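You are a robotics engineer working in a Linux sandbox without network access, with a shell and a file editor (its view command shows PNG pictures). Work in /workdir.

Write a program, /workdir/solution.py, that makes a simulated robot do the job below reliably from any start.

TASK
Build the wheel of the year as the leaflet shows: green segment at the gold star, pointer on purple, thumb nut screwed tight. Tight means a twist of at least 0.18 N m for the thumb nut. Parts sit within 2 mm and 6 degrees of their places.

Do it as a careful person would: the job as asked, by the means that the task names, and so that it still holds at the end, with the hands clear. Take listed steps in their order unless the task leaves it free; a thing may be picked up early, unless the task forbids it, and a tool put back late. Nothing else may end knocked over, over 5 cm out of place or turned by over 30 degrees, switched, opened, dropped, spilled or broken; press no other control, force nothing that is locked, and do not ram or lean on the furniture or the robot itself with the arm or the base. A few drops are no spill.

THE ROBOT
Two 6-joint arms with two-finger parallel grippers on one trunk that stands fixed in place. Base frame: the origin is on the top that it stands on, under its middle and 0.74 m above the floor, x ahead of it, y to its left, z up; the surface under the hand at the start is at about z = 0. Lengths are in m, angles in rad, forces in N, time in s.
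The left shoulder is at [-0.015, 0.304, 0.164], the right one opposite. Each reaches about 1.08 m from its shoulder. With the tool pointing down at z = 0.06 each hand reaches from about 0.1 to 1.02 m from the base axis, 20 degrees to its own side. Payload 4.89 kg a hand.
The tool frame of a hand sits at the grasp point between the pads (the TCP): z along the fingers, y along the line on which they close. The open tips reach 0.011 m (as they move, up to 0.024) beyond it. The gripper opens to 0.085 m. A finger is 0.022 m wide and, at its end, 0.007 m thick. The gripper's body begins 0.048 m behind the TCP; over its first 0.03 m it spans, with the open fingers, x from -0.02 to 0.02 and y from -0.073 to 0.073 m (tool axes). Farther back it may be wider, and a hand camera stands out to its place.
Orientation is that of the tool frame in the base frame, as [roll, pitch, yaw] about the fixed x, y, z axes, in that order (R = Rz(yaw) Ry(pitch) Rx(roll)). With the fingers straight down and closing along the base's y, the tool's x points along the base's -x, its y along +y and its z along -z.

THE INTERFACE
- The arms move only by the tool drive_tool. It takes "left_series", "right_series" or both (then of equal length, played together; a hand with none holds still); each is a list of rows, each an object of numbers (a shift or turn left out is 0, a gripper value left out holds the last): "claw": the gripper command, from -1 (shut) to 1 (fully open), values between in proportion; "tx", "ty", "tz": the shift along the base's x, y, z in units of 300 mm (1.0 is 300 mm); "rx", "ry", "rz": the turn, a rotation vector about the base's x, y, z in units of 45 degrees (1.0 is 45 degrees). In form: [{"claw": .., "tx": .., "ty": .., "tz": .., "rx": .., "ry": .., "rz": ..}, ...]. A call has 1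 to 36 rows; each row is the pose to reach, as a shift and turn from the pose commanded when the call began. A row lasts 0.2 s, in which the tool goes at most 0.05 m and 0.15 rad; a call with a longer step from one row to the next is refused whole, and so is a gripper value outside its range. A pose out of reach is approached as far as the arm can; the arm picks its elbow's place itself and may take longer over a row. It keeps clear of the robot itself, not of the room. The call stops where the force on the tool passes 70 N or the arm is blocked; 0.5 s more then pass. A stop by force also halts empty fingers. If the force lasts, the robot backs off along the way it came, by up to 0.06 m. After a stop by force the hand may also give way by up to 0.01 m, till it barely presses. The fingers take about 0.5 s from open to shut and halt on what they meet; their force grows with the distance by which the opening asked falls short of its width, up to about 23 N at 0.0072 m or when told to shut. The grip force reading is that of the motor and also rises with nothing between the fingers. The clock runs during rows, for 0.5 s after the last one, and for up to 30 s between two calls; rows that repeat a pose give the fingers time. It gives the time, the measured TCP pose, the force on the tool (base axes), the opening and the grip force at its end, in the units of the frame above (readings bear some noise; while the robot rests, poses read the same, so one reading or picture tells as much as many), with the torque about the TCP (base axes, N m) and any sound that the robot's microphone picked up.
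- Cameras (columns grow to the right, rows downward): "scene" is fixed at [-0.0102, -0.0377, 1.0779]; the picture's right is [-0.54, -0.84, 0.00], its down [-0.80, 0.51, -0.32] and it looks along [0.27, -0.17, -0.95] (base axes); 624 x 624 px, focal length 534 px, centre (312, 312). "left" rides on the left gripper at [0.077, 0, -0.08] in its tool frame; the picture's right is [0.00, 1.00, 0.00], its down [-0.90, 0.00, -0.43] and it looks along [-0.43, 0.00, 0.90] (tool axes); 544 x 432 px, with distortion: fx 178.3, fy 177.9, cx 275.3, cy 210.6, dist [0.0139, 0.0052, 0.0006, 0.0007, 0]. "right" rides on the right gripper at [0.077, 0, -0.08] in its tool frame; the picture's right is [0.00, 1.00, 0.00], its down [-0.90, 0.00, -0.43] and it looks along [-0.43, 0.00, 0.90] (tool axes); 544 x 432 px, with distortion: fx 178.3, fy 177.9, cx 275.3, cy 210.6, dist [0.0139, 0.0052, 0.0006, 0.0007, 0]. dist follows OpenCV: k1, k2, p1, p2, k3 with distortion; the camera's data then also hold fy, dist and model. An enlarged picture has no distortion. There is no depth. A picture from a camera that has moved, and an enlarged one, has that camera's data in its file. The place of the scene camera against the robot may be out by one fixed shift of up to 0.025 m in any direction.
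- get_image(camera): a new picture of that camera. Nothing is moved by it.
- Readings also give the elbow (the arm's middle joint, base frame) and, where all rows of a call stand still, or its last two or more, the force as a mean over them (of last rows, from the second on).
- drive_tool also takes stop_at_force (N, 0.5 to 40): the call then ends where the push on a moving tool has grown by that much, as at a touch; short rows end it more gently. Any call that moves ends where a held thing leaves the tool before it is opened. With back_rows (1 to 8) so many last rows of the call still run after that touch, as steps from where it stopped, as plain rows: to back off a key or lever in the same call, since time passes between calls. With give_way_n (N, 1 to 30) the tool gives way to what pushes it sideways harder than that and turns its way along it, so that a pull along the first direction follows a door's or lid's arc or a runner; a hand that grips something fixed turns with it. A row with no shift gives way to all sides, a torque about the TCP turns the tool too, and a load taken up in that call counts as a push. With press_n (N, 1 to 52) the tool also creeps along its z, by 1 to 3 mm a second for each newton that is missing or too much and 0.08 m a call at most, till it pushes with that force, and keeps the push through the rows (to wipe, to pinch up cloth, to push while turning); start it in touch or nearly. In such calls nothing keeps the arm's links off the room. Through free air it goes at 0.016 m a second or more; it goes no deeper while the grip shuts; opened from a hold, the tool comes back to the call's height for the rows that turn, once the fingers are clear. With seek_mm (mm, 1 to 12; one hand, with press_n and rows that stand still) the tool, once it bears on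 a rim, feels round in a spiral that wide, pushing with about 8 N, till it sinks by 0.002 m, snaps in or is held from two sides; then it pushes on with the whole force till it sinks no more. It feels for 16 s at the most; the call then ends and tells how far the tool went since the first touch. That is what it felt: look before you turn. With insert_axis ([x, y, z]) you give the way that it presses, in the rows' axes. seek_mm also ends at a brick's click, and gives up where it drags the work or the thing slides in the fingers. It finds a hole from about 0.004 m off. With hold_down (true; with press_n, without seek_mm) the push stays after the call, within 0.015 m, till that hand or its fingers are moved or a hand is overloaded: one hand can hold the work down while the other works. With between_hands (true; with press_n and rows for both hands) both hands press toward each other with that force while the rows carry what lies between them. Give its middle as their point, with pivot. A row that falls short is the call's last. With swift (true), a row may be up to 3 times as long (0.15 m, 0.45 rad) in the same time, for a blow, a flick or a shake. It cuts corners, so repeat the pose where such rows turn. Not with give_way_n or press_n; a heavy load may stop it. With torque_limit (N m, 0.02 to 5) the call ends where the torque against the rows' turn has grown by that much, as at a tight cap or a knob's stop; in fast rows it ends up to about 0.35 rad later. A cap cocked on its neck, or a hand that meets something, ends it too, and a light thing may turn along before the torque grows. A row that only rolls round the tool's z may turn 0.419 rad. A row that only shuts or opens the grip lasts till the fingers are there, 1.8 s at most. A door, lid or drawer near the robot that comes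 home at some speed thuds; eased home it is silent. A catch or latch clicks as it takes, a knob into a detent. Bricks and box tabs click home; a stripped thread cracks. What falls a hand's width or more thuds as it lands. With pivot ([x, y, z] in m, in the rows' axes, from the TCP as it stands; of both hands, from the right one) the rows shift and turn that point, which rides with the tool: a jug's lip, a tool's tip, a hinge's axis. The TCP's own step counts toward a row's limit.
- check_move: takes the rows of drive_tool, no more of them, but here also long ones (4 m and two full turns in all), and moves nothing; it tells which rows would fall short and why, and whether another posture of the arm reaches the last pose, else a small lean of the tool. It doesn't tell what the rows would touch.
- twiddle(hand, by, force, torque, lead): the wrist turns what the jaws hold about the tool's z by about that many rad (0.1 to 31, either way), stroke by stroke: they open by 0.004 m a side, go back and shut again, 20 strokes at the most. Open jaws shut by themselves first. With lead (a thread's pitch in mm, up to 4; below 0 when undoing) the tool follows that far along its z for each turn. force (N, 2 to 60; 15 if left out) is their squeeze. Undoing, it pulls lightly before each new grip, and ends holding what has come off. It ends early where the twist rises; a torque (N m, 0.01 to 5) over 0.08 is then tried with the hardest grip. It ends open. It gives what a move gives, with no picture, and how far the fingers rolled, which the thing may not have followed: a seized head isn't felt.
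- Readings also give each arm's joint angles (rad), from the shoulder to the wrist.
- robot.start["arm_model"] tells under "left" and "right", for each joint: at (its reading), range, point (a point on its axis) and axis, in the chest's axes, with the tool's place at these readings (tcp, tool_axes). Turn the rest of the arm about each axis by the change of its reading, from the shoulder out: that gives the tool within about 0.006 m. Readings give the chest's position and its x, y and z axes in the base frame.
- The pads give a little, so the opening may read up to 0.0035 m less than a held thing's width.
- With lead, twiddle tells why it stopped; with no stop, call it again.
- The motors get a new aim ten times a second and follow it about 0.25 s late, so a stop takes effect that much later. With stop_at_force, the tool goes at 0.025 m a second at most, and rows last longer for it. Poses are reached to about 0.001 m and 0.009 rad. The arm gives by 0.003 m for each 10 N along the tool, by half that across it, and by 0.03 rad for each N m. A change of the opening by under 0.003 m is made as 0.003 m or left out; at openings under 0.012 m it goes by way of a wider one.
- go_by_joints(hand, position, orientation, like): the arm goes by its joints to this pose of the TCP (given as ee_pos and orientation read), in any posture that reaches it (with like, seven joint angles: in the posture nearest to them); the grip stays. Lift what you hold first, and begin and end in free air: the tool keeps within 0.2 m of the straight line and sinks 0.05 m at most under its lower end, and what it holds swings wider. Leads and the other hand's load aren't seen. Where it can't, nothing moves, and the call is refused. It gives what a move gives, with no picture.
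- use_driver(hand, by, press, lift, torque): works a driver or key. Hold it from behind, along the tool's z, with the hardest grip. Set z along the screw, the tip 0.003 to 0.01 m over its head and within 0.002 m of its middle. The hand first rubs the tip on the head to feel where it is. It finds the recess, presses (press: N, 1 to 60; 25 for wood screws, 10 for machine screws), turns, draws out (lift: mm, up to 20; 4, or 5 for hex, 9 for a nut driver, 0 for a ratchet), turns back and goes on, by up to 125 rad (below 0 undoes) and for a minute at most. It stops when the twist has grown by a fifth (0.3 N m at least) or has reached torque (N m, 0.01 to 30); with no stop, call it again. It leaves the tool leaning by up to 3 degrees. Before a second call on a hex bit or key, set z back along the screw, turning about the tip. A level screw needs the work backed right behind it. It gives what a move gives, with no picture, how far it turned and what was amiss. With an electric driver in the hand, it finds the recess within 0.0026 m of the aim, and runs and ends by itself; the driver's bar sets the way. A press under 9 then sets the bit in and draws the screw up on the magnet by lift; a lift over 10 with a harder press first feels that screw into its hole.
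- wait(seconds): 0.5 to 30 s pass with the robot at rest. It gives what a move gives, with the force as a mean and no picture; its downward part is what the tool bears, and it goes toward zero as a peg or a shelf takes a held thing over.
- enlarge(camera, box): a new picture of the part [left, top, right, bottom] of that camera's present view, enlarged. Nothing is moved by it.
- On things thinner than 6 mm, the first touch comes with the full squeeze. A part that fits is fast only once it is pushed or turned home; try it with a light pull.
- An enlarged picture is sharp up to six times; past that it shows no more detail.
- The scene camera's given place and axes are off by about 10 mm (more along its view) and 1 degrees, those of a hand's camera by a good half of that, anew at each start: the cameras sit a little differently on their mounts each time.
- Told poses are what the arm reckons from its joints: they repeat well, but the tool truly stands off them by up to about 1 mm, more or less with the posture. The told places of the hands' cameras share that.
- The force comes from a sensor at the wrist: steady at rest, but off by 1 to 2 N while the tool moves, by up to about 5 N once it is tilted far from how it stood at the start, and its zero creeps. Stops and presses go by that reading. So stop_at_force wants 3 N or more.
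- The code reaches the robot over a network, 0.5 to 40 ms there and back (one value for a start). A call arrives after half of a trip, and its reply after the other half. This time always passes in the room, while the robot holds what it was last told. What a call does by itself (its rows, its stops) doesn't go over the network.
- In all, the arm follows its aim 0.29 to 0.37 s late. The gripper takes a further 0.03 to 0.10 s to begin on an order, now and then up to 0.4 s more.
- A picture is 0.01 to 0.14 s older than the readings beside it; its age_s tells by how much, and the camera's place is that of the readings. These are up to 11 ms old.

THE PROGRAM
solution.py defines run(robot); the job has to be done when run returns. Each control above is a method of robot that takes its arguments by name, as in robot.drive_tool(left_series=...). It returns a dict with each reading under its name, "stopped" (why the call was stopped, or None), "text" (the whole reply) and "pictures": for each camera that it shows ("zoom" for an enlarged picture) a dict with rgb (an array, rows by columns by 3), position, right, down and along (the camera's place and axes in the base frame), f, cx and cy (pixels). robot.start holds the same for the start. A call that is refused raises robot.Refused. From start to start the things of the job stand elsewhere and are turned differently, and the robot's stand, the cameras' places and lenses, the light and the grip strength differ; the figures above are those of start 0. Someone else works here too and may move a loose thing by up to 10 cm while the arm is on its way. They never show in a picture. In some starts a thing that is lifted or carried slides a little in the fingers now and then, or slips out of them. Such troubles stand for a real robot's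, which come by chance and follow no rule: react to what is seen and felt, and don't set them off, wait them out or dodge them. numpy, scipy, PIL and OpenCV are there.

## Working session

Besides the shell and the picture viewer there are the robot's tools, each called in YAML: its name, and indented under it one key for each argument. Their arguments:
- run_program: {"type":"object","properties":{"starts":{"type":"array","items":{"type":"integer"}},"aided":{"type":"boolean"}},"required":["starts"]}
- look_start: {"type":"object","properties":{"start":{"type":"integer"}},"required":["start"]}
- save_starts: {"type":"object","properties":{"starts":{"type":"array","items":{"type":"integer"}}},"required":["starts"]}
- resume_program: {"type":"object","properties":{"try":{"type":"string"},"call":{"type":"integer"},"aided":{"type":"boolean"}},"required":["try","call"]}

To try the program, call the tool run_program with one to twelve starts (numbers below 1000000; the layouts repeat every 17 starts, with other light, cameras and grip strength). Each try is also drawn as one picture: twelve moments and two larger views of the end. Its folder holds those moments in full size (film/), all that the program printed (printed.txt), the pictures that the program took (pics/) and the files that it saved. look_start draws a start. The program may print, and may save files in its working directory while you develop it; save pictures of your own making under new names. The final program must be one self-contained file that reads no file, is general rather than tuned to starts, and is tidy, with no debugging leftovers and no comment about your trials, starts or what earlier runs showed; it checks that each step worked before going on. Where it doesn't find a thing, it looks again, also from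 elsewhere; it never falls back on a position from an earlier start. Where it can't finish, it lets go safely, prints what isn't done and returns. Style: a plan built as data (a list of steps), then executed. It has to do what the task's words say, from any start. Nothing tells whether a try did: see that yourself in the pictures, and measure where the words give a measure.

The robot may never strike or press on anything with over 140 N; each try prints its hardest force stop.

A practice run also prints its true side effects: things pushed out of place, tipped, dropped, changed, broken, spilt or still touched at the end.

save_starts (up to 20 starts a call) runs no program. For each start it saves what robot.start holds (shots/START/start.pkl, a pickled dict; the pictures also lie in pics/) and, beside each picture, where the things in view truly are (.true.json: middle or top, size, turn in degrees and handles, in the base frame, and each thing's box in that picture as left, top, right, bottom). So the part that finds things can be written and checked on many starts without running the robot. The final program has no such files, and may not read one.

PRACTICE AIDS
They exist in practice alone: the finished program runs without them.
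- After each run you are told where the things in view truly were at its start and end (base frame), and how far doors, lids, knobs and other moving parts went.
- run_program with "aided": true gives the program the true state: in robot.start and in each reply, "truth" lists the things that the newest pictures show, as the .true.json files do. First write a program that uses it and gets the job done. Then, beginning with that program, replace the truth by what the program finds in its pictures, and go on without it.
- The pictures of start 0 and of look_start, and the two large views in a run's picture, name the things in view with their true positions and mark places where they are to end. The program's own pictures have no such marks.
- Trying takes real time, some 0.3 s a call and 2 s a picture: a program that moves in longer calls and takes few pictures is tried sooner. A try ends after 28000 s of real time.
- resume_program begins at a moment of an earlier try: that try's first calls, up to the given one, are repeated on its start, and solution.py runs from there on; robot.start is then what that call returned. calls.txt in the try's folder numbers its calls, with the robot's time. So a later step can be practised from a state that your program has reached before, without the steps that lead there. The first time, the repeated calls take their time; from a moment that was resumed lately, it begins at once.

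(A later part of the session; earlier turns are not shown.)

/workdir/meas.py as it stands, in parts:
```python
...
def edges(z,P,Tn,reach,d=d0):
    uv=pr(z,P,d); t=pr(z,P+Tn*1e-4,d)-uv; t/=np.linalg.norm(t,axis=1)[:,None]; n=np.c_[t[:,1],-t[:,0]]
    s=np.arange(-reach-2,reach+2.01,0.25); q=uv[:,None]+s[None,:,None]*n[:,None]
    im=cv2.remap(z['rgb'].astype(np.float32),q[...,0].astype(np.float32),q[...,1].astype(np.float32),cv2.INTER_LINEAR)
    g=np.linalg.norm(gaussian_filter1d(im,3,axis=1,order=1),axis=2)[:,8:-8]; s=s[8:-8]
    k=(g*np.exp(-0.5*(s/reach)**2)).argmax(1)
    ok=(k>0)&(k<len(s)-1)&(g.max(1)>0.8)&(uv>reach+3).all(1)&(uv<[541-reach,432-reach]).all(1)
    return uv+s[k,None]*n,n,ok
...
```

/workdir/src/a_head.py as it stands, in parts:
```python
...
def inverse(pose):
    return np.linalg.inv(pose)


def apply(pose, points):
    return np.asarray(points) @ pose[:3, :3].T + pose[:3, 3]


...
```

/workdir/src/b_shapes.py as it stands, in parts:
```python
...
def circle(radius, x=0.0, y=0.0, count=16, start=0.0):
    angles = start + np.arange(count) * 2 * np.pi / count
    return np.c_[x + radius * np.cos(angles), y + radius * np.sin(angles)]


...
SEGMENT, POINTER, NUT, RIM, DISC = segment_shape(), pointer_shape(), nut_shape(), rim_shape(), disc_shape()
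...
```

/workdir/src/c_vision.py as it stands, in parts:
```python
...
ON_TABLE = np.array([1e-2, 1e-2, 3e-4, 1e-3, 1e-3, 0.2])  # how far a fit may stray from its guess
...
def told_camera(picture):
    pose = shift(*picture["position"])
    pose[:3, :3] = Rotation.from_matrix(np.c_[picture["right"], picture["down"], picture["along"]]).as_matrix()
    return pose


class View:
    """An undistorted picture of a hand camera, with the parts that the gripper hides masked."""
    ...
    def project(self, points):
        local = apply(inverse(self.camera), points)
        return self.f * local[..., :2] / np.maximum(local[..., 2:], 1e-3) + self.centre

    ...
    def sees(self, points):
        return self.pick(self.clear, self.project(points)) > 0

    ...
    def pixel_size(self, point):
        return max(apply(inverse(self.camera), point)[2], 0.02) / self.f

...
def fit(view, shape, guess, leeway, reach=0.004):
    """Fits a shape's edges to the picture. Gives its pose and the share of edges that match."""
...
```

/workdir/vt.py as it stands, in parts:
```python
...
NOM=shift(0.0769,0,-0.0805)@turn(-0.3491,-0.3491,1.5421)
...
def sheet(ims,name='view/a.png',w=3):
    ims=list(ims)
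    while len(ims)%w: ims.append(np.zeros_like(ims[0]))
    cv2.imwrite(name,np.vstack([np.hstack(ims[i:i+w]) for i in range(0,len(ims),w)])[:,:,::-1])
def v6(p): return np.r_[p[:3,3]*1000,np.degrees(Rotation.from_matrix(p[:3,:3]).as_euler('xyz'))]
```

```bash
cd /workdir && grep -n "==\|!!\|mount \[" runs/010_start26/log.txt | cut -c1-200 | head -80; awk '/== mount white/,/== mount yellow/' runs/010_start26/log.txt | cut -c1-230
```

```text
5:  18.6 == survey left real 27
17:  57.1    mount [2.5, 5.4, -7.0, -0.5, -0.2, -0.1] disc [339.4, -4.7, -0.1, 0.0, 0.0, -3.7] missing ['green', 'white', 'red', 'blue', 'pointer', 'nut'] 9
18:  57.1 == survey right real 94
32: 105.9    mount [3.0, -6.3, 1.1, -0.3, -0.1, -0.1] disc [341.0, -5.7, 0.1, 0.0, 0.0, -3.5] missing ['green', 'pointer'] 9
33: 105.9 == mount green real 169
34: 105.9 == search green real 169
37: 115.8 == search pointer real 185
63: 231.4 !! search Setback('the pointer part is not to be seen')
64: 231.4 !! mount Setback('the pointer part is not to be seen')
65: 231.4 == mount green real 374
66: 231.4 == search pointer real 374
93: 355.4 !! search Setback('the pointer part is not to be seen')
94: 355.4 !! mount Setback('the pointer part is not to be seen')
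95: 355.4 == mount green real 569
96: 355.4 == search pointer real 569
121: 470.8 == plan_grip green real 753
178: 526.2 == mount white real 855
179: 526.2 == plan_grip white real 855
203: 567.6 == mount yellow real 936
204: 567.6 == plan_grip yellow real 936
234: 611.6 == mount pink real 1031
235: 611.6 == plan_grip pink real 1031
272: 654.5 == mount orange real 1124
273: 654.5 == plan_grip orange real 1124
319: 713.4 == mount red real 1305
320: 713.4 == plan_grip red real 1305
362: 752.9 == mount blue real 1419
363: 752.9 == plan_grip blue real 1419
380: 785.6 !! mount Setback('the disc is not seen under the part')
381: 785.6 == mount blue real 1471
382: 785.6 == put_back real 1471
384: 788.8 !! put_back Setback('the right hand did not arrive (stopped in row 14 (right hand): the held thing left the tool; the commanded pose is now the measured one)')
385: 788.8 !! mount Setback('the right hand did not arrive (stopped in row 14 (right hand): the held thing left the tool; the commanded pose is now the measured one)')
386: 788.8 == mount blue real 1480
387: 788.8 == put_back real 1480
391: 793.1 == plan_grip blue real 1489
400: 813.5 !! mount Setback('the part has been moved')
401: 813.5 == mount blue real 1522
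402: 813.5 == plan_grip blue real 1522
425: 837.1 == mount purple real 1583
426: 837.1 == plan_grip purple real 1583
459: 864.8 == mount pointer real 1652
460: 864.8 == plan_grip pointer real 1652
514: 922.1 !! mount Setback('the pointer part is not seated')
515: 922.1 == mount pointer real 1757
516: 922.1 == plan_grip pointer real 1757
574: 978.1 !! mount Setback('the pointer part is not seated')
575: 978.1 == mount pointer real 1884
576: 978.1 == plan_grip pointer real 1884
648:1030.8 !! mount Setback('the pointer part is not seated')
649:1030.8 == mount pointer real 2056
650:1030.8 == plan_grip pointer real 2056
726:1080.2 !! mount Setback('the pointer part is not seated')
727:1080.2 == mount pointer real 2194
728:1080.2 == plan_grip pointer real 2194
748:1121.9 !! mount Setback('the pointer part slipped from the fingers')
749:1121.9 == mount pointer real 2271
750:1121.9 == search pointer real 2271
776:1235.5 !! search Setback('the pointer part is not to be seen')
777:1235.5 !! mount Setback('the pointer part is not to be seen')
778:1235.5 == mount pointer real 2487
779:1235.5 == search pointer real 2487
806:1356.5 !! search Setback('the pointer part is not to be seen')
807:1356.5 !! mount Setback('the pointer part is not to be seen')
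808:1356.5 == mount pointer real 2708
809:1356.5 == search pointer real 2709
836:1477.6 !! search Setback('the pointer part is not to be seen')
837:1477.6 !! mount Setback('the pointer part is not to be seen')
 526.2 == mount white real 855
 526.2 == plan_grip white real 855
 531.9 drive r park/bring_out 25 [91.2, -148.9, 360.0] w 0.0624 F [-0.2, -0.8, -0.2] j6 0.0  
 536.6 drive r park/bring_out 20 [-389.9, -401.9, 359.7] w 0.0624 F [0.2, 0.3, 0.3] j6 0.0  
 542.3 drive l unpark/bring_out 25 [215.0, 127.2, 359.8] w 0.0851 F [-0.7, 1.4, 0.0] j6 0.0  
 543.6 drive l unpark/bring_out 3 [283.1, 138.0, 360.0] w 0.0851 F [-1.2, 2.0, 0.8] j6 -0.002  
 543.6    grip left [0.0, 0.0, 23.0, 0.0, 0.0, 180.0] part [330.6, 372.3, 0.2, 0.0, 0.0, -70.5] (0.05+0.02j)
 544.7 drive l set_opening/pick 1 [283.0, 138.1, 360.0] w 0.0664 F [-0.9, 1.8, 0.9] j6 0.0  
 550.4 drive l travel/pick 25 [330.4, 371.9, 88.0] w 0.0664 F [-0.6, 2.0, 1.0] j6 1.578  
 550.4   fit#133 check_place SEGMENT q=0.95 [329.9, 370.5, 0.6, 0.0, 0.0, -70.8] d [1.5, -1.2, 0.4, 0.0, 0.0, -0.3]
 551.7 drive l pick/mount 3 [329.3, 371.0, 46.2] w 0.0664 F [-0.6, 1.4, 0.4] j6 1.581  
 551.7   fit#134 check_place SEGMENT q=1.00 [329.5, 370.4, 0.4, 0.0, 0.0, -70.7] d [-0.1, -0.4, -0.2, 0.0, 0.0, 0.1]
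 552.9 drive l pick/mount 2 [330.2, 370.3, 42.0] w 0.0664 F [-1.0, 1.6, -0.2] j6 1.576  
 554.8 drive l pick/mount 6 [329.7, 370.5, 23.3] w 0.0664 F [-0.5, 1.1, 1.0] j6 1.583  
 556.5 drive l set_opening/pick 1 [329.5, 370.4, 23.4] w 0.0501 F [-0.7, 1.3, 0.9] j6 1.583  
 560.8 drive l travel/place 18 [391.8, -63.2, 59.2] w 0.0501 F [-0.9, 1.4, 0.0] j6 1.459  
 560.8   fit#135 line_up SEGMENT q=0.75 [390.8, -63.4, 36.4, -0.2, 0.7, -138.8] d [0.8, -0.5, 0.2, -0.1, 0.8, 0.1]
 560.8   fit#135 line_up DISC q=0.74 [339.3, -4.6, 0.5, 0.1, -0.1, -3.8] d [-1.6, 1.0, 0.5, 0.1, -0.0, -0.3]
 562.0 drive l line_up/place 2 [391.1, -62.1, 58.9] w 0.0501 F [-0.7, 2.1, 0.2] j6 1.456  
 562.0   fit#136 line_up SEGMENT q=0.86 [390.2, -62.7, 36.2, -0.1, -0.2, -138.9] d [0.1, 0.1, 0.2, -0.4, -0.6, -0.2]
 562.0   fit#136 line_up DISC q=0.71 [339.3, -4.9, 0.3, 0.1, -0.1, -3.8] d [0.0, -0.2, -0.2, 0.0, -0.0, -0.0]
 565.2 drive l lower_home/place 12 [390.6, -62.8, 39.7] w 0.0501 F [-0.1, 1.6, 1.3] j6 1.459 stopped in row 12 (left hand): the force on the tool changed by as much as was asked; the commanded pose now lies on the row's line, as f
 566.3 drive l set_opening/let_go 1 [390.6, -62.7, 39.6] w 0.0624 F [0.0, 2.0, 0.7] j6 1.459  
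 567.6 drive l let_go/mount 3 [390.9, -62.6, 99.5] w 0.0624 F [-0.8, 1.3, 0.6] j6 1.459  
 567.6   fit#137 is_seated SEGMENT q=0.92 [389.5, -63.0, 17.5, 0.5, -0.1, -138.9] d [0.5, -0.2, 1.1, 0.4, -0.2, -0.1]
 567.6 == mount yellow real 936
```

```bash
cd /workdir && sed -n '121,177p;363,424p' runs/010_start26/log.txt | cut -c1-170 | grep -v "park/bring" | awk 'NR<28 || NR>54'; echo; sed -n '460,514p;728,748p' runs/010_start26/log.txt | cut -c1-170 | grep -v "park/bring"
```

```text
 470.8 == plan_grip green real 753
 489.5    grip right [0.0, 0.0, 23.0, 0.0, 0.0, 180.0] part [146.1, -159.2, -0.2, 0.0, 0.0, -91.9] (-0.19+0.26j)
 490.6 drive r set_opening/pick 1 [283.5, -137.9, 359.9] w 0.0661 F [-0.2, 0.4, -0.3] j6 0.0  
 493.7 drive r travel/pick 12 [146.0, -159.5, 87.9] w 0.0661 F [-0.8, 0.0, 0.5] j6 -0.792  
 493.7   fit#118 check_place SEGMENT q=0.99 [147.6, -160.6, -0.5, 0.0, 0.0, -91.7] d [1.3, 1.5, -0.3, 0.0, 0.0, 0.2]
 495.1 drive r pick/mount 3 [147.1, -160.4, 44.4] w 0.0661 F [-0.5, -1.0, 0.4] j6 -0.808  
 495.1   fit#119 check_place SEGMENT q=0.90 [147.6, -160.8, -0.6, 0.0, 0.0, -91.6] d [0.1, 0.1, -0.1, 0.0, 0.0, 0.1]
 496.2 drive r pick/mount 2 [148.1, -160.4, 41.3] w 0.0661 F [-0.4, -0.2, 0.7] j6 -0.812  
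 498.1 drive r pick/mount 6 [147.9, -161.0, 22.6] w 0.0661 F [-0.5, -0.1, 1.0] j6 -0.806  
 499.8 drive r set_opening/pick 1 [147.8, -161.0, 22.7] w 0.0501 F [-0.8, 0.4, 0.3] j6 -0.806  
 503.5 drive r travel/place 15 [417.5, -10.3, 59.5] w 0.0501 F [-0.3, -0.4, 0.2] j6 -0.904  
 503.5   fit#120 line_up SEGMENT q=0.81 [418.0, -9.8, 36.4, -0.8, 0.8, -92.4] d [-0.4, 0.6, 0.2, -0.9, 1.0, 1.0]
 503.5   fit#120 line_up DISC q=0.70 [340.5, -5.7, 0.2, 0.0, -0.0, -3.5] d [-0.5, -0.1, 0.1, 0.0, -0.0, 0.0]
 504.7 drive r line_up/place 2 [417.4, -10.1, 59.3] w 0.0501 F [-0.6, -0.3, -0.1] j6 -0.876  
 504.7   fit#121 line_up SEGMENT q=0.77 [418.1, -9.8, 36.1, 0.1, -0.2, -93.7] d [-0.3, -0.0, -0.1, 0.3, -0.1, -0.3]
 504.7   fit#121 line_up DISC q=0.68 [340.6, -5.7, 0.3, -0.0, -0.0, -3.5] d [0.1, 0.0, 0.1, -0.0, -0.0, -0.0]
 505.8 drive r line_up/place 2 [416.3, -11.1, 59.1] w 0.0501 F [-0.3, -0.8, 0.1] j6 -0.878  
 505.8   fit#122 line_up SEGMENT q=0.80 [417.4, -10.8, 36.0, 0.0, -0.1, -93.6] d [-0.0, 0.4, 0.1, -0.1, 0.1, 0.1]
 505.8   fit#122 line_up DISC q=0.70 [340.8, -5.5, 0.3, -0.0, -0.1, -3.5] d [0.2, 0.2, -0.0, 0.0, -0.0, -0.0]
 506.9 drive r line_up/place 2 [416.4, -11.1, 59.9] w 0.0501 F [0.0, -0.9, 0.1] j6 -0.878  
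 506.9   fit#123 line_up SEGMENT q=0.77 [417.2, -10.9, 36.6, -0.2, -0.2, -93.5] d [0.1, -0.3, -0.2, -0.3, -0.1, 0.2]
 506.9   fit#123 line_up DISC q=0.72 [340.5, -5.5, -0.1, -0.0, -0.1, -3.5] d [-0.4, -0.0, -0.4, 0.0, -0.0, 0.1]
 508.1 drive r line_up/place 2 [416.4, -10.2, 59.6] w 0.0501 F [-0.1, -0.8, 0.0] j6 -0.878  
 508.1   fit#124 line_up SEGMENT q=0.80 [417.2, -9.4, 36.3, -0.1, 0.7, -93.4] d [-0.4, -0.1, -0.0, -0.3, 0.3, 0.2]
 508.1   fit#124 line_up DISC q=0.68 [340.5, -5.5, 0.2, -0.0, -0.1, -3.5] d [0.0, -0.0, 0.4, 0.0, 0.0, -0.1]
 509.2 drive r line_up/place 2 [416.4, -11.0, 59.5] w 0.0501 F [-0.1, -1.0, -0.1] j6 -0.873  
 509.2   fit#125 line_up SEGMENT q=0.81 [417.5, -10.9, 36.3, 0.5, -0.3, -93.5] d [0.4, 0.3, 0.1, 0.5, -0.1, -0.2]
 770.5    grip right [0.0, 0.0, 23.0, 0.0, 0.0, 0.0] part [115.7, 277.8, 0.3, 0.0, 0.0, 57.2] (-0.47-0.4j)
 771.5 drive r set_opening/pick 1 [283.5, -137.7, 359.8] w 0.0664 F [-1.0, 0.0, 0.0] j6 0.0  
 775.6 drive r travel/pick 17 [115.9, 277.2, 88.5] w 0.0664 F [-0.5, -0.3, -0.1] j6 0.297  
 775.6   fit#177 check_place SEGMENT q=0.98 [116.0, 276.5, 0.7, 0.0, -0.0, 57.4] d [-0.9, -1.0, 0.4, -0.0, -0.0, 0.2]
 776.9 drive r pick/mount 3 [115.6, 276.6, 45.4] w 0.0664 F [-0.3, -0.9, 0.9] j6 0.291  
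 776.9   fit#178 check_place SEGMENT q=0.95 [116.1, 276.2, 0.3, -0.0, 0.0, 57.2] d [-0.2, -0.2, -0.4, -0.0, 0.0, -0.2]
 778.0 drive r pick/mount 2 [116.7, 276.4, 42.3] w 0.0664 F [-0.9, -0.8, 0.6] j6 0.298  
 779.9 drive r pick/mount 6 [116.2, 275.9, 23.1] w 0.0664 F [0.1, -0.4, -0.1] j6 0.298  
 781.9 drive r set_opening/pick 1 [116.2, 275.9, 23.4] w 0.0501 F [-0.3, -0.5, -0.2] j6 0.298  
 785.6 drive r travel/place 15 [342.7, 72.4, 57.9] w 0.0501 F [-0.7, -0.3, -0.1] j6 0.88  
 785.6   fit#179 line_up SEGMENT q=0.90 [344.6, 72.3, 34.3, -0.8, -1.1, -4.0] d [1.7, -0.1, -0.5, -0.6, -1.2, -0.1]
 785.6   fit#179 line_up DISC q=0.33 [339.4, -5.5, -0.4, -0.2, -0.1, -3.5] d [1.3, -1.0, -0.1, -0.0, -0.0, 0.3]
 785.6 !! mount Setback('the disc is not seen under the part')
 785.6 == mount blue real 1471
 785.6 == put_back real 1471
 788.8 drive r travel/put_back 14 [116.4, 276.3, 46.0] w 0.0 F [-0.6, -0.4, 1.2] j6 0.295 stopped in row 14 (right hand): the held thing left the tool; the commanded pose
 788.8 !! put_back Setback('the right hand did not arrive (stopped in row 14 (right hand): the held thing left the tool; the commanded pose is now the measured one)')
 788.8 !! mount Setback('the right hand did not arrive (stopped in row 14 (right hand): the held thing left the tool; the commanded pose is now the measured one)')
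 788.8 == mount blue real 1480
 788.8 == put_back real 1480
 790.5 drive r put_back/g 13 [116.5, 276.1, 39.7] w 0.0 F [-1.0, 0.1, 1.2] j6 0.295 stopped in row 6 (right hand): the force on the tool changed by as much as was asked; 
 791.6 drive r set_opening/let_go 1 [116.5, 276.1, 40.1] w 0.012 F [-0.7, -0.7, 1.9] j6 0.295  
 793.1 drive r let_go/put_back 4 [116.3, 275.7, 100.3] w 0.012 F [-0.3, -0.6, -0.3] j6 0.295  
 793.1 == plan_grip blue real 1489
 793.1    grip right [0.0, 0.0, 23.0, 0.0, 0.0, 180.0] part [116.1, 276.2, 0.3, -0.0, 0.0, 57.2] (-0.48-0.42j)
 794.4 drive r set_opening/pick 1 [116.3, 275.7, 100.1] w 0.0661 F [-0.3, -0.6, -0.3] j6 0.295  
 800.1 drive r travel/pick 25 [113.2, 243.4, 109.7] w 0.0661 F [-0.6, -0.8, 0.3] j6 -2.11  
 802.6 drive r travel/pick 9 [116.0, 276.5, 88.3] w 0.0661 F [-0.7, -0.2, 0.3] j6 -2.841  
 802.6   fit#180 check_place SEGMENT q=0.11 [117.6, 274.7, 0.3, -0.0, 0.0, 54.6] d [-0.4, -2.1, 0.0, -0.0, 0.0, -2.6]
 808.4 drive r travel/visit 25 [117.2, 285.0, 206.2] w 0.0661 F [-0.7, -0.7, 0.3] j6 -0.515  
 809.9 drive r travel/visit 4 [118.2, 306.1, 220.2] w 0.0661 F [-0.5, -1.2, -0.1] j6 -0.183  
 813.5 drive r travel/visit 13 [89.2, 289.4, 220.1] w 0.0661 F [0.3, -0.3, -0.1] j6 -1.354  
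 813.5 !! mount Setback('the part has been moved')
 813.5 == mount blue real 1522
 813.5 == plan_grip blue real 1522
 813.5    grip right [0.0, 0.0, 23.0, 0.0, 0.0, 0.0] part [136.4, 267.1, 0.4, 0.0, -0.0, 54.8] (-0.43-0.4j)
 814.8 drive r set_opening/pick 1 [89.2, 289.4, 219.9] w 0.0661 F [0.4, -0.3, -0.1] j6 -1.354  
 819.5 drive r travel/pick 20 [136.4, 267.3, 88.8] w 0.0661 F [-0.1, -0.6, 0.7] j6 0.307  
 819.5   fit#183 check_place SEGMENT q=0.98 [135.6, 266.7, 0.9, 0.0, -0.0, 54.7] d [-0.7, 0.4, 0.4, 0.0, -0.0, -0.1]
 820.8 drive r pick/mount 3 [135.2, 266.4, 45.5] w 0.0661 F [0.0, -0.4, 0.5] j6 0.311  
 820.8   fit#184 check_place SEGMENT q=0.85 [135.8, 266.5, 0.8, -0.0, -0.0, 54.7] d [-0.1, -0.2, -0.1, -0.0, -0.0, 0.0]
 821.9 drive r pick/mount 2 [136.6, 266.6, 42.4] w 0.0661 F [-0.5, -0.6, 0.9] j6 0.309  
 823.8 drive r pick/mount 6 [135.8, 266.9, 24.3] w 0.0661 F [-0.3, -0.4, 0.6] j6 0.311  
 825.6 drive r set_opening/pick 1 [135.8, 266.9, 24.6] w 0.0501 F [-0.4, -0.8, 0.3] j6 0.311  
 829.3 drive r travel/place 15 [343.6, 72.5, 59.2] w 0.0501 F [-0.4, -0.3, -0.2] j6 0.878  
 829.3   fit#185 line_up SEGMENT q=0.90 [344.5, 72.5, 34.3, -0.7, -1.1, -4.2] d [1.2, 0.2, -1.1, -0.6, -1.0, -0.4]
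 829.3   fit#185 line_up DISC q=0.79 [340.3, -5.0, 0.1, -0.1, -0.1, -3.9] d [2.2, -0.4, 0.5, 0.0, -0.0, -0.1]
 830.4 drive r line_up/place 2 [344.5, 71.5, 60.7] w 0.0501 F [-0.8, -0.9, 0.1] j6 0.869  
 830.4   fit#186 line_up SEGMENT q=0.93 [345.0, 71.6, 36.1, -0.3, 0.2, -4.1] d [0.0, 0.1, 0.3, 0.2, 0.3, 0.2]
 830.4   fit#186 line_up DISC q=0.79 [340.8, -5.2, 0.0, -0.1, -0.1, -3.9] d [0.4, -0.2, -0.1, 0.0, 0.0, 0.0]
 831.5 drive r line_up/place 2 [345.7, 71.6, 60.0] w 0.0501 F [-0.9, -0.9, -0.5] j6 0.862  
 831.5   fit#187 line_up SEGMENT q=0.91 [346.1, 72.0, 35.8, 0.0, -0.3, -3.8] d [-0.3, 0.1, 0.4, -0.0, -0.1, -0.1]
 831.5   fit#187 line_up DISC q=0.76 [340.7, -4.9, 0.2, -0.1, -0.1, -3.9] d [-0.0, 0.4, 0.1, 0.0, 0.0, 0.0]
 834.5 drive r lower_home/place 12 [345.8, 71.7, 41.1] w 0.0501 F [-0.7, -0.1, 1.1] j6 0.862 stopped in row 12 (right hand): the force on the tool changed by as much as w
 835.6 drive r set_opening/let_go 1 [345.8, 71.7, 41.0] w 0.0624 F [-0.6, -0.2, 0.6] j6 0.86  
 837.1 drive r let_go/mount 4 [345.4, 71.6, 101.2] w 0.0624 F [-0.6, -0.4, -0.1] j6 0.86  
 837.1   fit#188 is_seated SEGMENT q=0.92 [345.9, 71.9, 16.6, -0.0, -0.4, -3.7] d [-0.0, -0.1, 0.6, 0.1, -0.3, 0.2]

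 864.8 == plan_grip pointer real 1652
 884.5    grip left [0.0, 0.0, 25.2, 0.0, 0.0, 0.0] part [508.0, 298.2, 0.0, -0.0, -0.0, 84.7] (0.04-0.03j)
 885.6 drive l set_opening/pick 1 [283.6, 137.9, 360.2] w 0.0512 F [-0.5, 1.5, 0.9] j6 -0.005  
 890.5 drive l travel/pick 21 [508.1, 298.0, 89.9] w 0.0512 F [-0.7, 1.7, 0.9] j6 1.447  
 890.5   fit#198 check_place POINTER q=0.56 [506.6, 298.1, 0.4, 0.0, -0.0, 84.0] d [-0.2, 1.3, 0.3, 0.0, -0.0, -0.7]
 891.9 drive l pick/mount 3 [506.1, 298.2, 41.7] w 0.0512 F [-0.1, 1.7, 1.1] j6 1.438  
 891.9   fit#199 check_place POINTER q=0.68 [507.4, 298.0, 0.9, 0.0, -0.0, 84.7] d [0.0, -0.8, 0.5, -0.0, -0.0, 0.8]
 893.0 drive l pick/mount 2 [508.0, 298.2, 38.9] w 0.0512 F [0.3, 1.4, 1.1] j6 1.457  
 894.7 drive l pick/mount 5 [506.7, 297.7, 26.3] w 0.0512 F [-0.4, 1.4, 1.2] j6 1.457  
 896.4 drive l set_opening/pick 1 [506.7, 297.7, 26.4] w 0.0347 F [0.1, 2.0, 0.8] j6 1.457  
 900.7 drive l travel/place 18 [340.2, -4.2, 82.4] w 0.0347 F [-0.2, 1.9, 0.7] j6 1.44  
 900.7   fit#200 line_up POINTER q=0.76 [338.8, -4.5, 57.4, 0.2, -1.4, 40.2] d [-1.5, 1.4, 0.5, 0.2, -1.6, -1.0]
 900.7   fit#200 line_up DISC q=0.86 [338.6, -4.2, -0.3, -0.1, -0.1, -4.0] d [-1.7, 0.5, -0.2, -0.0, 0.0, -0.1]
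 901.9 drive l line_up/place 2 [340.3, -3.9, 82.3] w 0.0347 F [-0.2, 1.1, 0.2] j6 1.44  
 901.9   fit#201 line_up POINTER q=0.74 [338.5, -4.5, 57.8, 0.7, -0.1, 40.3] d [-0.1, 0.2, 0.5, 0.9, 0.3, -0.3]
 901.9   fit#201 line_up DISC q=0.87 [338.6, -4.2, -0.1, -0.1, -0.1, -4.0] d [-0.0, 0.1, 0.2, -0.0, 0.0, 0.0]
 903.0 drive l line_up/place 2 [340.3, -3.3, 81.6] w 0.0347 F [0.2, 1.3, -0.2] j6 1.449  
 903.0   fit#202 line_up POINTER q=0.74 [339.7, -4.0, 55.7, -3.5, -0.7, 41.7] d [0.9, -0.5, -1.4, -3.3, -0.9, 0.6]
 903.0   fit#202 line_up DISC q=0.87 [338.5, -4.1, -0.2, -0.1, -0.1, -4.0] d [-0.1, 0.0, -0.2, -0.0, 0.0, 0.0]
 904.1 drive l line_up/place 2 [340.2, -3.8, 81.8] w 0.0347 F [0.1, 1.7, 0.4] j6 1.436  
 904.1   fit#203 line_up POINTER q=0.74 [338.1, -3.9, 56.4, -0.2, 0.4, 41.2] d [-0.4, -0.2, 0.4, -0.3, 0.4, 0.2]
 904.1   fit#203 line_up DISC q=0.81 [338.7, -4.3, -0.3, -0.1, -0.1, -4.0] d [0.2, -0.2, -0.1, -0.0, 0.0, -0.1]
 905.3 drive l line_up/place 2 [340.1, -4.4, 82.2] w 0.0347 F [0.0, 1.7, 0.3] j6 1.438  
 905.3   fit#204 line_up POINTER q=0.74 [338.4, -4.4, 56.6, -0.5, 0.1, 41.3] d [0.3, -0.1, -0.1, -0.3, -0.2, 0.1]
 905.3   fit#204 line_up DISC q=0.84 [338.6, -4.1, -0.3, -0.1, -0.1, -4.0] d [-0.1, 0.2, -0.0, 0.0, 0.0, 0.0]
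 906.4 drive l line_up/place 2 [340.1, -4.5, 82.1] w 0.0347 F [0.1, 1.0, 0.4] j6 1.433  
 906.4   fit#205 line_up POINTER q=0.71 [338.5, -4.5, 56.3, -1.5, -0.2, 41.1] d [-0.0, -0.3, -0.2, -1.4, -0.0, 0.3]
 906.4   fit#205 line_up DISC q=0.83 [338.5, -4.1, -0.4, -0.1, -0.1, -4.0] d [-0.1, -0.0, -0.1, 0.0, 0.0, 0.0]
 907.5 drive l line_up/place 2 [341.3, -4.5, 82.3] w 0.0347 F [-0.2, 2.0, 0.2] j6 1.433  
 910.3 drive l lower_home/place 14 [341.5, -5.0, 66.1] w 0.0347 F [-0.7, -0.5, 0.6] j6 1.433 stopped in row 11 (left hand): the force on the tool changed by as much as wa
 911.6 drive l place/mount 3 [341.3, -3.8, 82.1] w 0.0347 F [-1.0, 1.4, 0.8] j6 1.431  
 911.6   fit#206 line_up POINTER q=0.72 [338.0, -3.2, 57.9, 2.4, 0.9, 40.6] d [-0.8, 0.9, 1.6, 2.5, 1.0, -0.6]
 911.6   fit#206 line_up DISC q=0.82 [338.5, -4.1, -0.4, -0.1, -0.0, -4.0] d [-0.0, 0.0, 0.1, 0.0, 0.0, -0.0]
 912.8 drive l line_up/place 2 [341.0, -4.8, 81.0] w 0.0347 F [-0.2, 1.9, 0.4] j6 1.447  
 912.8   fit#207 line_up POINTER q=0.72 [339.5, -4.7, 55.8, -1.5, -0.6, 41.4] d [0.7, -0.6, -0.9, -1.8, -0.6, 0.3]
 912.8   fit#207 line_up DISC q=0.83 [338.6, -4.3, -0.1, -0.1, -0.0, -4.0] d [0.2, -0.2, 0.3, -0.0, 0.0, -0.0]
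 913.9 drive l line_up/place 2 [340.4, -4.9, 82.1] w 0.0347 F [-1.1, 1.0, 0.6] j6 1.435  
 913.9   fit#208 line_up POINTER q=0.73 [338.9, -4.6, 56.5, -0.6, -0.3, 41.0] d [0.3, -0.4, -0.5, -0.3, -0.4, 0.1]
 913.9   fit#208 line_up DISC q=0.88 [338.9, -4.2, -0.3, -0.1, -0.0, -4.0] d [0.3, 0.1, -0.1, 0.0, 0.0, -0.0]
 915.0 drive l line_up/place 2 [340.6, -3.8, 81.7] w 0.0347 F [-0.8, 1.5, 0.7] j6 1.435  
 915.0   fit#209 line_up POINTER q=0.73 [338.5, -3.1, 56.0, -0.1, -0.2, 40.9] d [-0.1, 0.4, -0.1, -0.2, -0.1, -0.1]
 915.0   fit#209 line_up DISC q=0.85 [338.6, -4.1, -0.3, -0.1, -0.0, -4.1] d [-0.3, 0.1, -0.0, 0.0, 0.0, -0.0]
 916.2 drive l line_up/place 2 [340.5, -4.5, 82.6] w 0.0347 F [-0.6, 1.1, 0.4] j6 1.435  
 916.2   fit#210 line_up POINTER q=0.72 [338.3, -4.3, 57.0, 0.2, -0.1, 41.0] d [-0.4, -0.3, 0.2, 0.3, 0.1, 0.1]
 916.2   fit#210 line_up DISC q=0.90 [338.5, -4.3, -0.2, -0.1, -0.0, -4.0] d [-0.1, -0.2, 0.1, -0.0, 0.0, 0.0]
 919.6 drive l lower_home/place 14 [340.3, -5.4, 60.6] w 0.0347 F [-1.1, 1.2, 1.1] j6 1.433 stopped in row 14 (left hand): the force on the tool changed by as much as was
 920.6 drive l set_opening/let_go 1 [340.3, -5.4, 60.6] w 0.0468 F [-1.4, 1.5, 0.9] j6 1.433  
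 922.1 drive l let_go/mount 4 [340.3, -5.5, 121.0] w 0.0468 F [-0.8, 1.7, 0.6] j6 1.433  
 922.1   fit#211 is_seated POINTER q=0.83 [337.1, -6.1, 39.3, 0.4, 2.8, 41.3] d [-2.3, -0.5, 5.5, 0.5, 2.8, 0.3]
 922.1 !! mount Setback('the pointer part is not seated')
1080.2 == plan_grip pointer real 2194
1080.2   check: right hand would fall short: row 24, 25, 26, 27, 28, 29, 30 (row 24: joint 6 at its end (1 is at the shoulder); short by 0.001 m and 0.07 rad; another pos
1080.2   check: right hand would fall short: row 25, 26, 27, 28, 29, 30, 31 (row 25: joint 6 at its end (1 is at the shoulder); short by 0.001 m and 0.07 rad; another pos
1080.2    grip right [0.0, 0.0, 25.2, 0.0, 0.0, 0.0] part [340.2, -4.9, 33.9, -0.0, -0.2, 41.1] (0.04-0.03j)
1081.4 drive r set_opening/pick 1 [339.4, -5.5, 122.4] w 0.0507 F [0.2, -0.1, -0.1] j6 -0.014  
1082.7 drive r travel/pick 3 [340.2, -5.6, 124.1] w 0.0507 F [-0.1, -0.7, -0.4] j6 -0.009  
1082.7   fit#268 check_place POINTER q=0.72 [338.1, -7.1, 38.8, -1.0, 1.5, 40.6] d [-2.9, -0.3, 4.9, -0.9, 1.7, -0.5]
1084.1 drive r pick/mount 3 [338.2, -5.9, 79.3] w 0.0507 F [-0.4, 0.2, 0.6] j6 0.0  
1084.1   fit#269 check_place POINTER q=0.69 [338.0, -7.1, 37.3, -1.2, 1.1, 40.6] d [-0.1, 0.1, -1.5, -0.2, -0.4, 0.1]
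1085.2 drive r pick/mount 2 [338.2, -5.9, 75.9] w 0.0507 F [-0.7, 0.2, 0.0] j6 0.012  
1086.9 drive r pick/mount 5 [338.0, -7.0, 62.3] w 0.0507 F [-0.3, 0.2, 0.3] j6 0.01  
1088.6 drive r set_opening/pick 1 [337.7, -6.6, 62.4] w 0.0347 F [-0.1, 0.5, 0.1] j6 0.007  
1089.9 drive r travel/place 5 [339.8, -5.1, 84.2] w 0.0 F [-0.7, -0.5, 0.3] j6 -0.012 stopped in row 4 (right hand): the held thing left the tool; the commanded pose is n
1091.8 drive r travel/visit 6 [356.3, 20.4, 220.1] w 0.0 F [-0.5, -0.5, -0.2] j6 -0.251  
1095.8 drive r travel/visit 15 [323.0, 18.9, 219.7] w 0.0 F [-0.1, -0.1, 0.6] j6 -1.412  
1101.9 drive r travel/visit 25 [369.0, -11.7, 219.8] w 0.0 F [-0.9, -0.1, 0.1] j6 0.876  
1108.0 drive r travel/visit 25 [327.5, -10.8, 219.9] w 0.0 F [-0.2, -0.5, 0.0] j6 -1.604  
1110.9 drive r travel/visit 11 [310.0, -12.1, 220.3] w 0.0 F [0.3, -0.2, 0.0] j6 -2.648  
1117.0 drive r travel/visit 25 [329.5, -24.3, 219.8] w 0.0 F [-1.1, -0.1, -0.2] j6 -0.068  
1121.9 drive r travel/visit 21 [343.9, -35.3, 220.1] w 0.0 F [-0.6, 0.2, 0.0] j6 2.065  
1121.9 !! mount Setback('the pointer part slipped from the fingers')
```

```bash
cd /workdir && cat >> vt.py <<'EOF'
class _A: pass
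def load(run):
    f=glob.glob(f'/workdir/runs/{run}*/dbg.pkl'); assert len(f)==1,f
    return pickle.load(open(f[0],'rb'))
def dv(e):
    a=_A(); a.mount_error,a.table_colour,a.pose,a.opening=e['err'],e['table'],e['tool'],e['opening']
    return View(dict(e['pic'],rgb=cv2.imdecode(e['png'],1)),a)
def mk(z,err=np.eye(4),w=0.085):
    a=_A(); a.mount_error,a.table_colour,a.pose,a.opening=err,None,told_camera(z)@inverse(NOM),w
    return View(z,a)
def crop(v,sh,p,half=0.055,size=400,dots=True,text=None,mask=True):
    c=apply(p,np.r_[sh.outline.min(0)/2+sh.outline.max(0)/2,sh.height]); u=v.project(c); r=half/v.pixel_size(c); k=size/2/r
    M=np.array([[k,0,size/2-k*u[0]],[0,k,size/2-k*u[1]]]); im=cv2.warpAffine(v.rgb,M,(size,size),flags=cv2.INTER_CUBIC)
    if mask: im[cv2.morphologyEx(cv2.warpAffine(v.clear,M,(size,size)),cv2.MORPH_GRADIENT,np.ones((2,2),np.uint8))>0]=(0,255,255)
    if dots:
        for e,q in zip(sh.edges,v.project(apply(p,sh.edges[:,:3]))@M[:,:2].T+M[:,2]):
            cv2.circle(im,(int(round(q[0]*8)),int(round(q[1]*8))),8,(255,0,0) if e[6] else (0,255,0),-1,cv2.LINE_AA,3)
    if text: cv2.putText(im,text,(3,14),0,0.45,(255,255,0),1)
    return im
EOF
python3 - <<'EOF'
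from vt import *
L=load('010')['log']; ims=[]
for i in (198,199,200,211,268):
    v=dv(L[i]); p=[f for f in L[i]['fits'] if f[0]=='POINTER'][0][2]; ims+=[crop(v,POINTER,p,text=str(i))]
P=[f for f in L[199]['fits']][0][2]
for i in range(40):
    v=dv(L[i])
    if L[i]['tag']=='look_round' and v.sees(P[None,:3,3]).all():
        p,q=fit(v,POINTER,P,ON_TABLE); print(i,L[i]['side'],round(q,2),v6(p),v.pixel_size(P[:3,3]))
        if len(ims)<8: ims.append(crop(v,POINTER,p,text=f'{i} {q:.2f}'))
sheet(ims,w=4)
EOF
```

```text
6 left 0.54 [506.43 297.32   0.9   -0.    -0.03  84.07] 0.0011545362192001039
7 left 0.57 [507.67 298.29   0.87   0.    -0.03  84.54] 0.0011038136417584525
8 left 0.66 [505.92 298.44   0.91   0.    -0.03  83.45] 0.0011082360023372654
17 right 0.71 [507.48 296.84   0.93  -0.    -0.04  83.79] 0.0011431791051182087
20 right 0.55 [508.09 298.02   0.9   -0.    -0.04  84.  ] 0.0011615722235334607
30 right 0.61 [507.07 298.07   0.87   0.    -0.03  84.1 ] 0.0014745863934107351
31 right 0.59 [507.02 298.25   0.87  -0.    -0.03  83.97] 0.0014770340453140213
35 right 0.67 [507.41 296.82   0.92  -0.    -0.04  83.76] 0.0011480395551971426
38 right 0.55 [507.15 298.5    0.92  -0.    -0.04  83.7 ] 0.001168009862468294
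```

View /workdir/view/a.png

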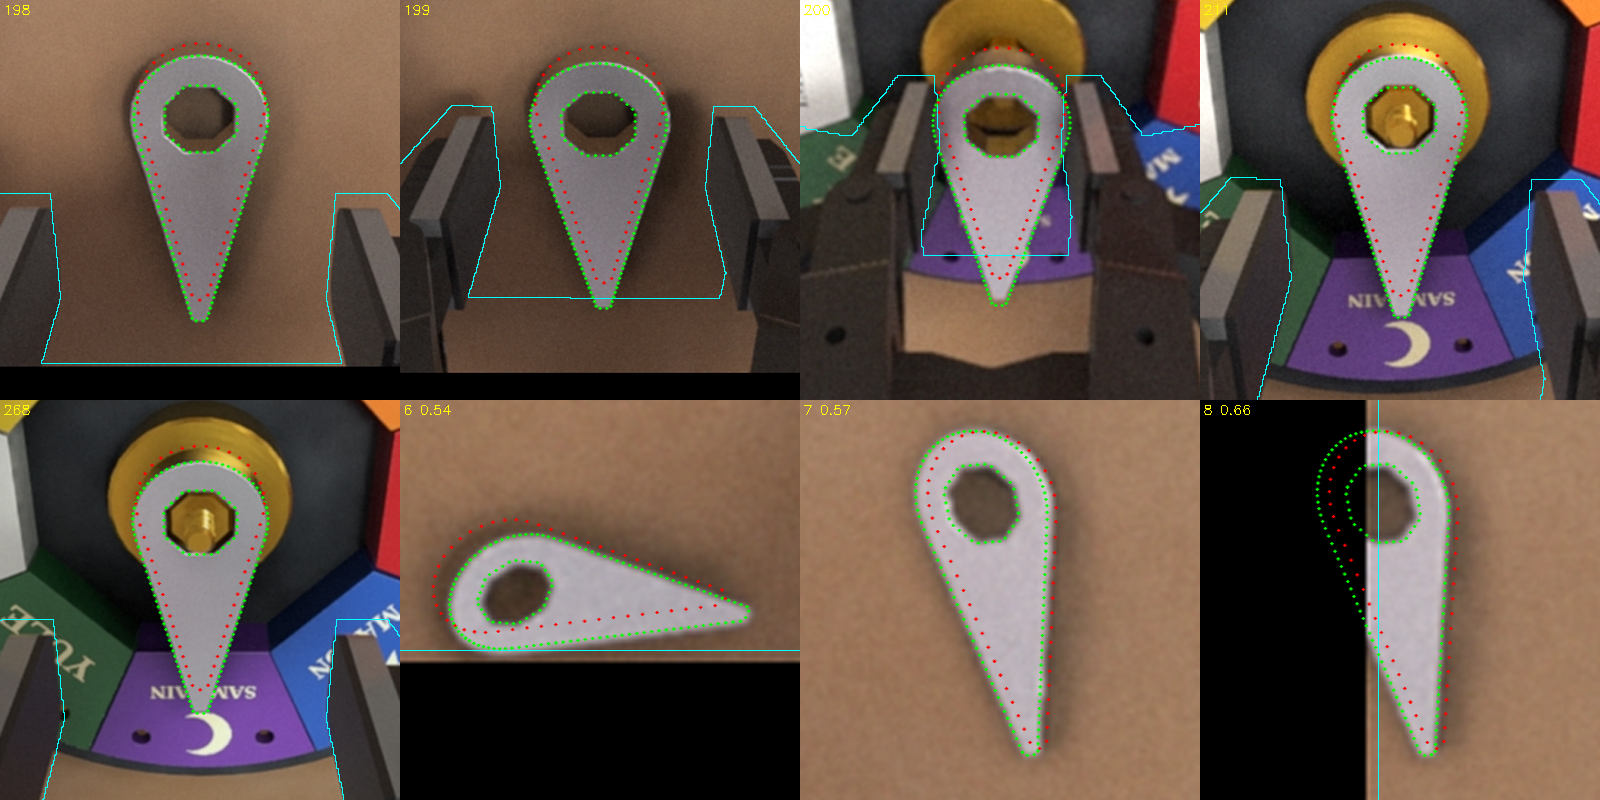

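```bash
cd /workdir && python3 - <<'EOF'
from vt import *
E=pickle.load(open('runs/006_start0/ex2.pkl','rb'))
ims=[cv2.resize(E[i]['rgb'],(544,435)) for i in (10,11,12,14,15,17)]
sheet(ims)
EOF
```

```text
(no output)
```

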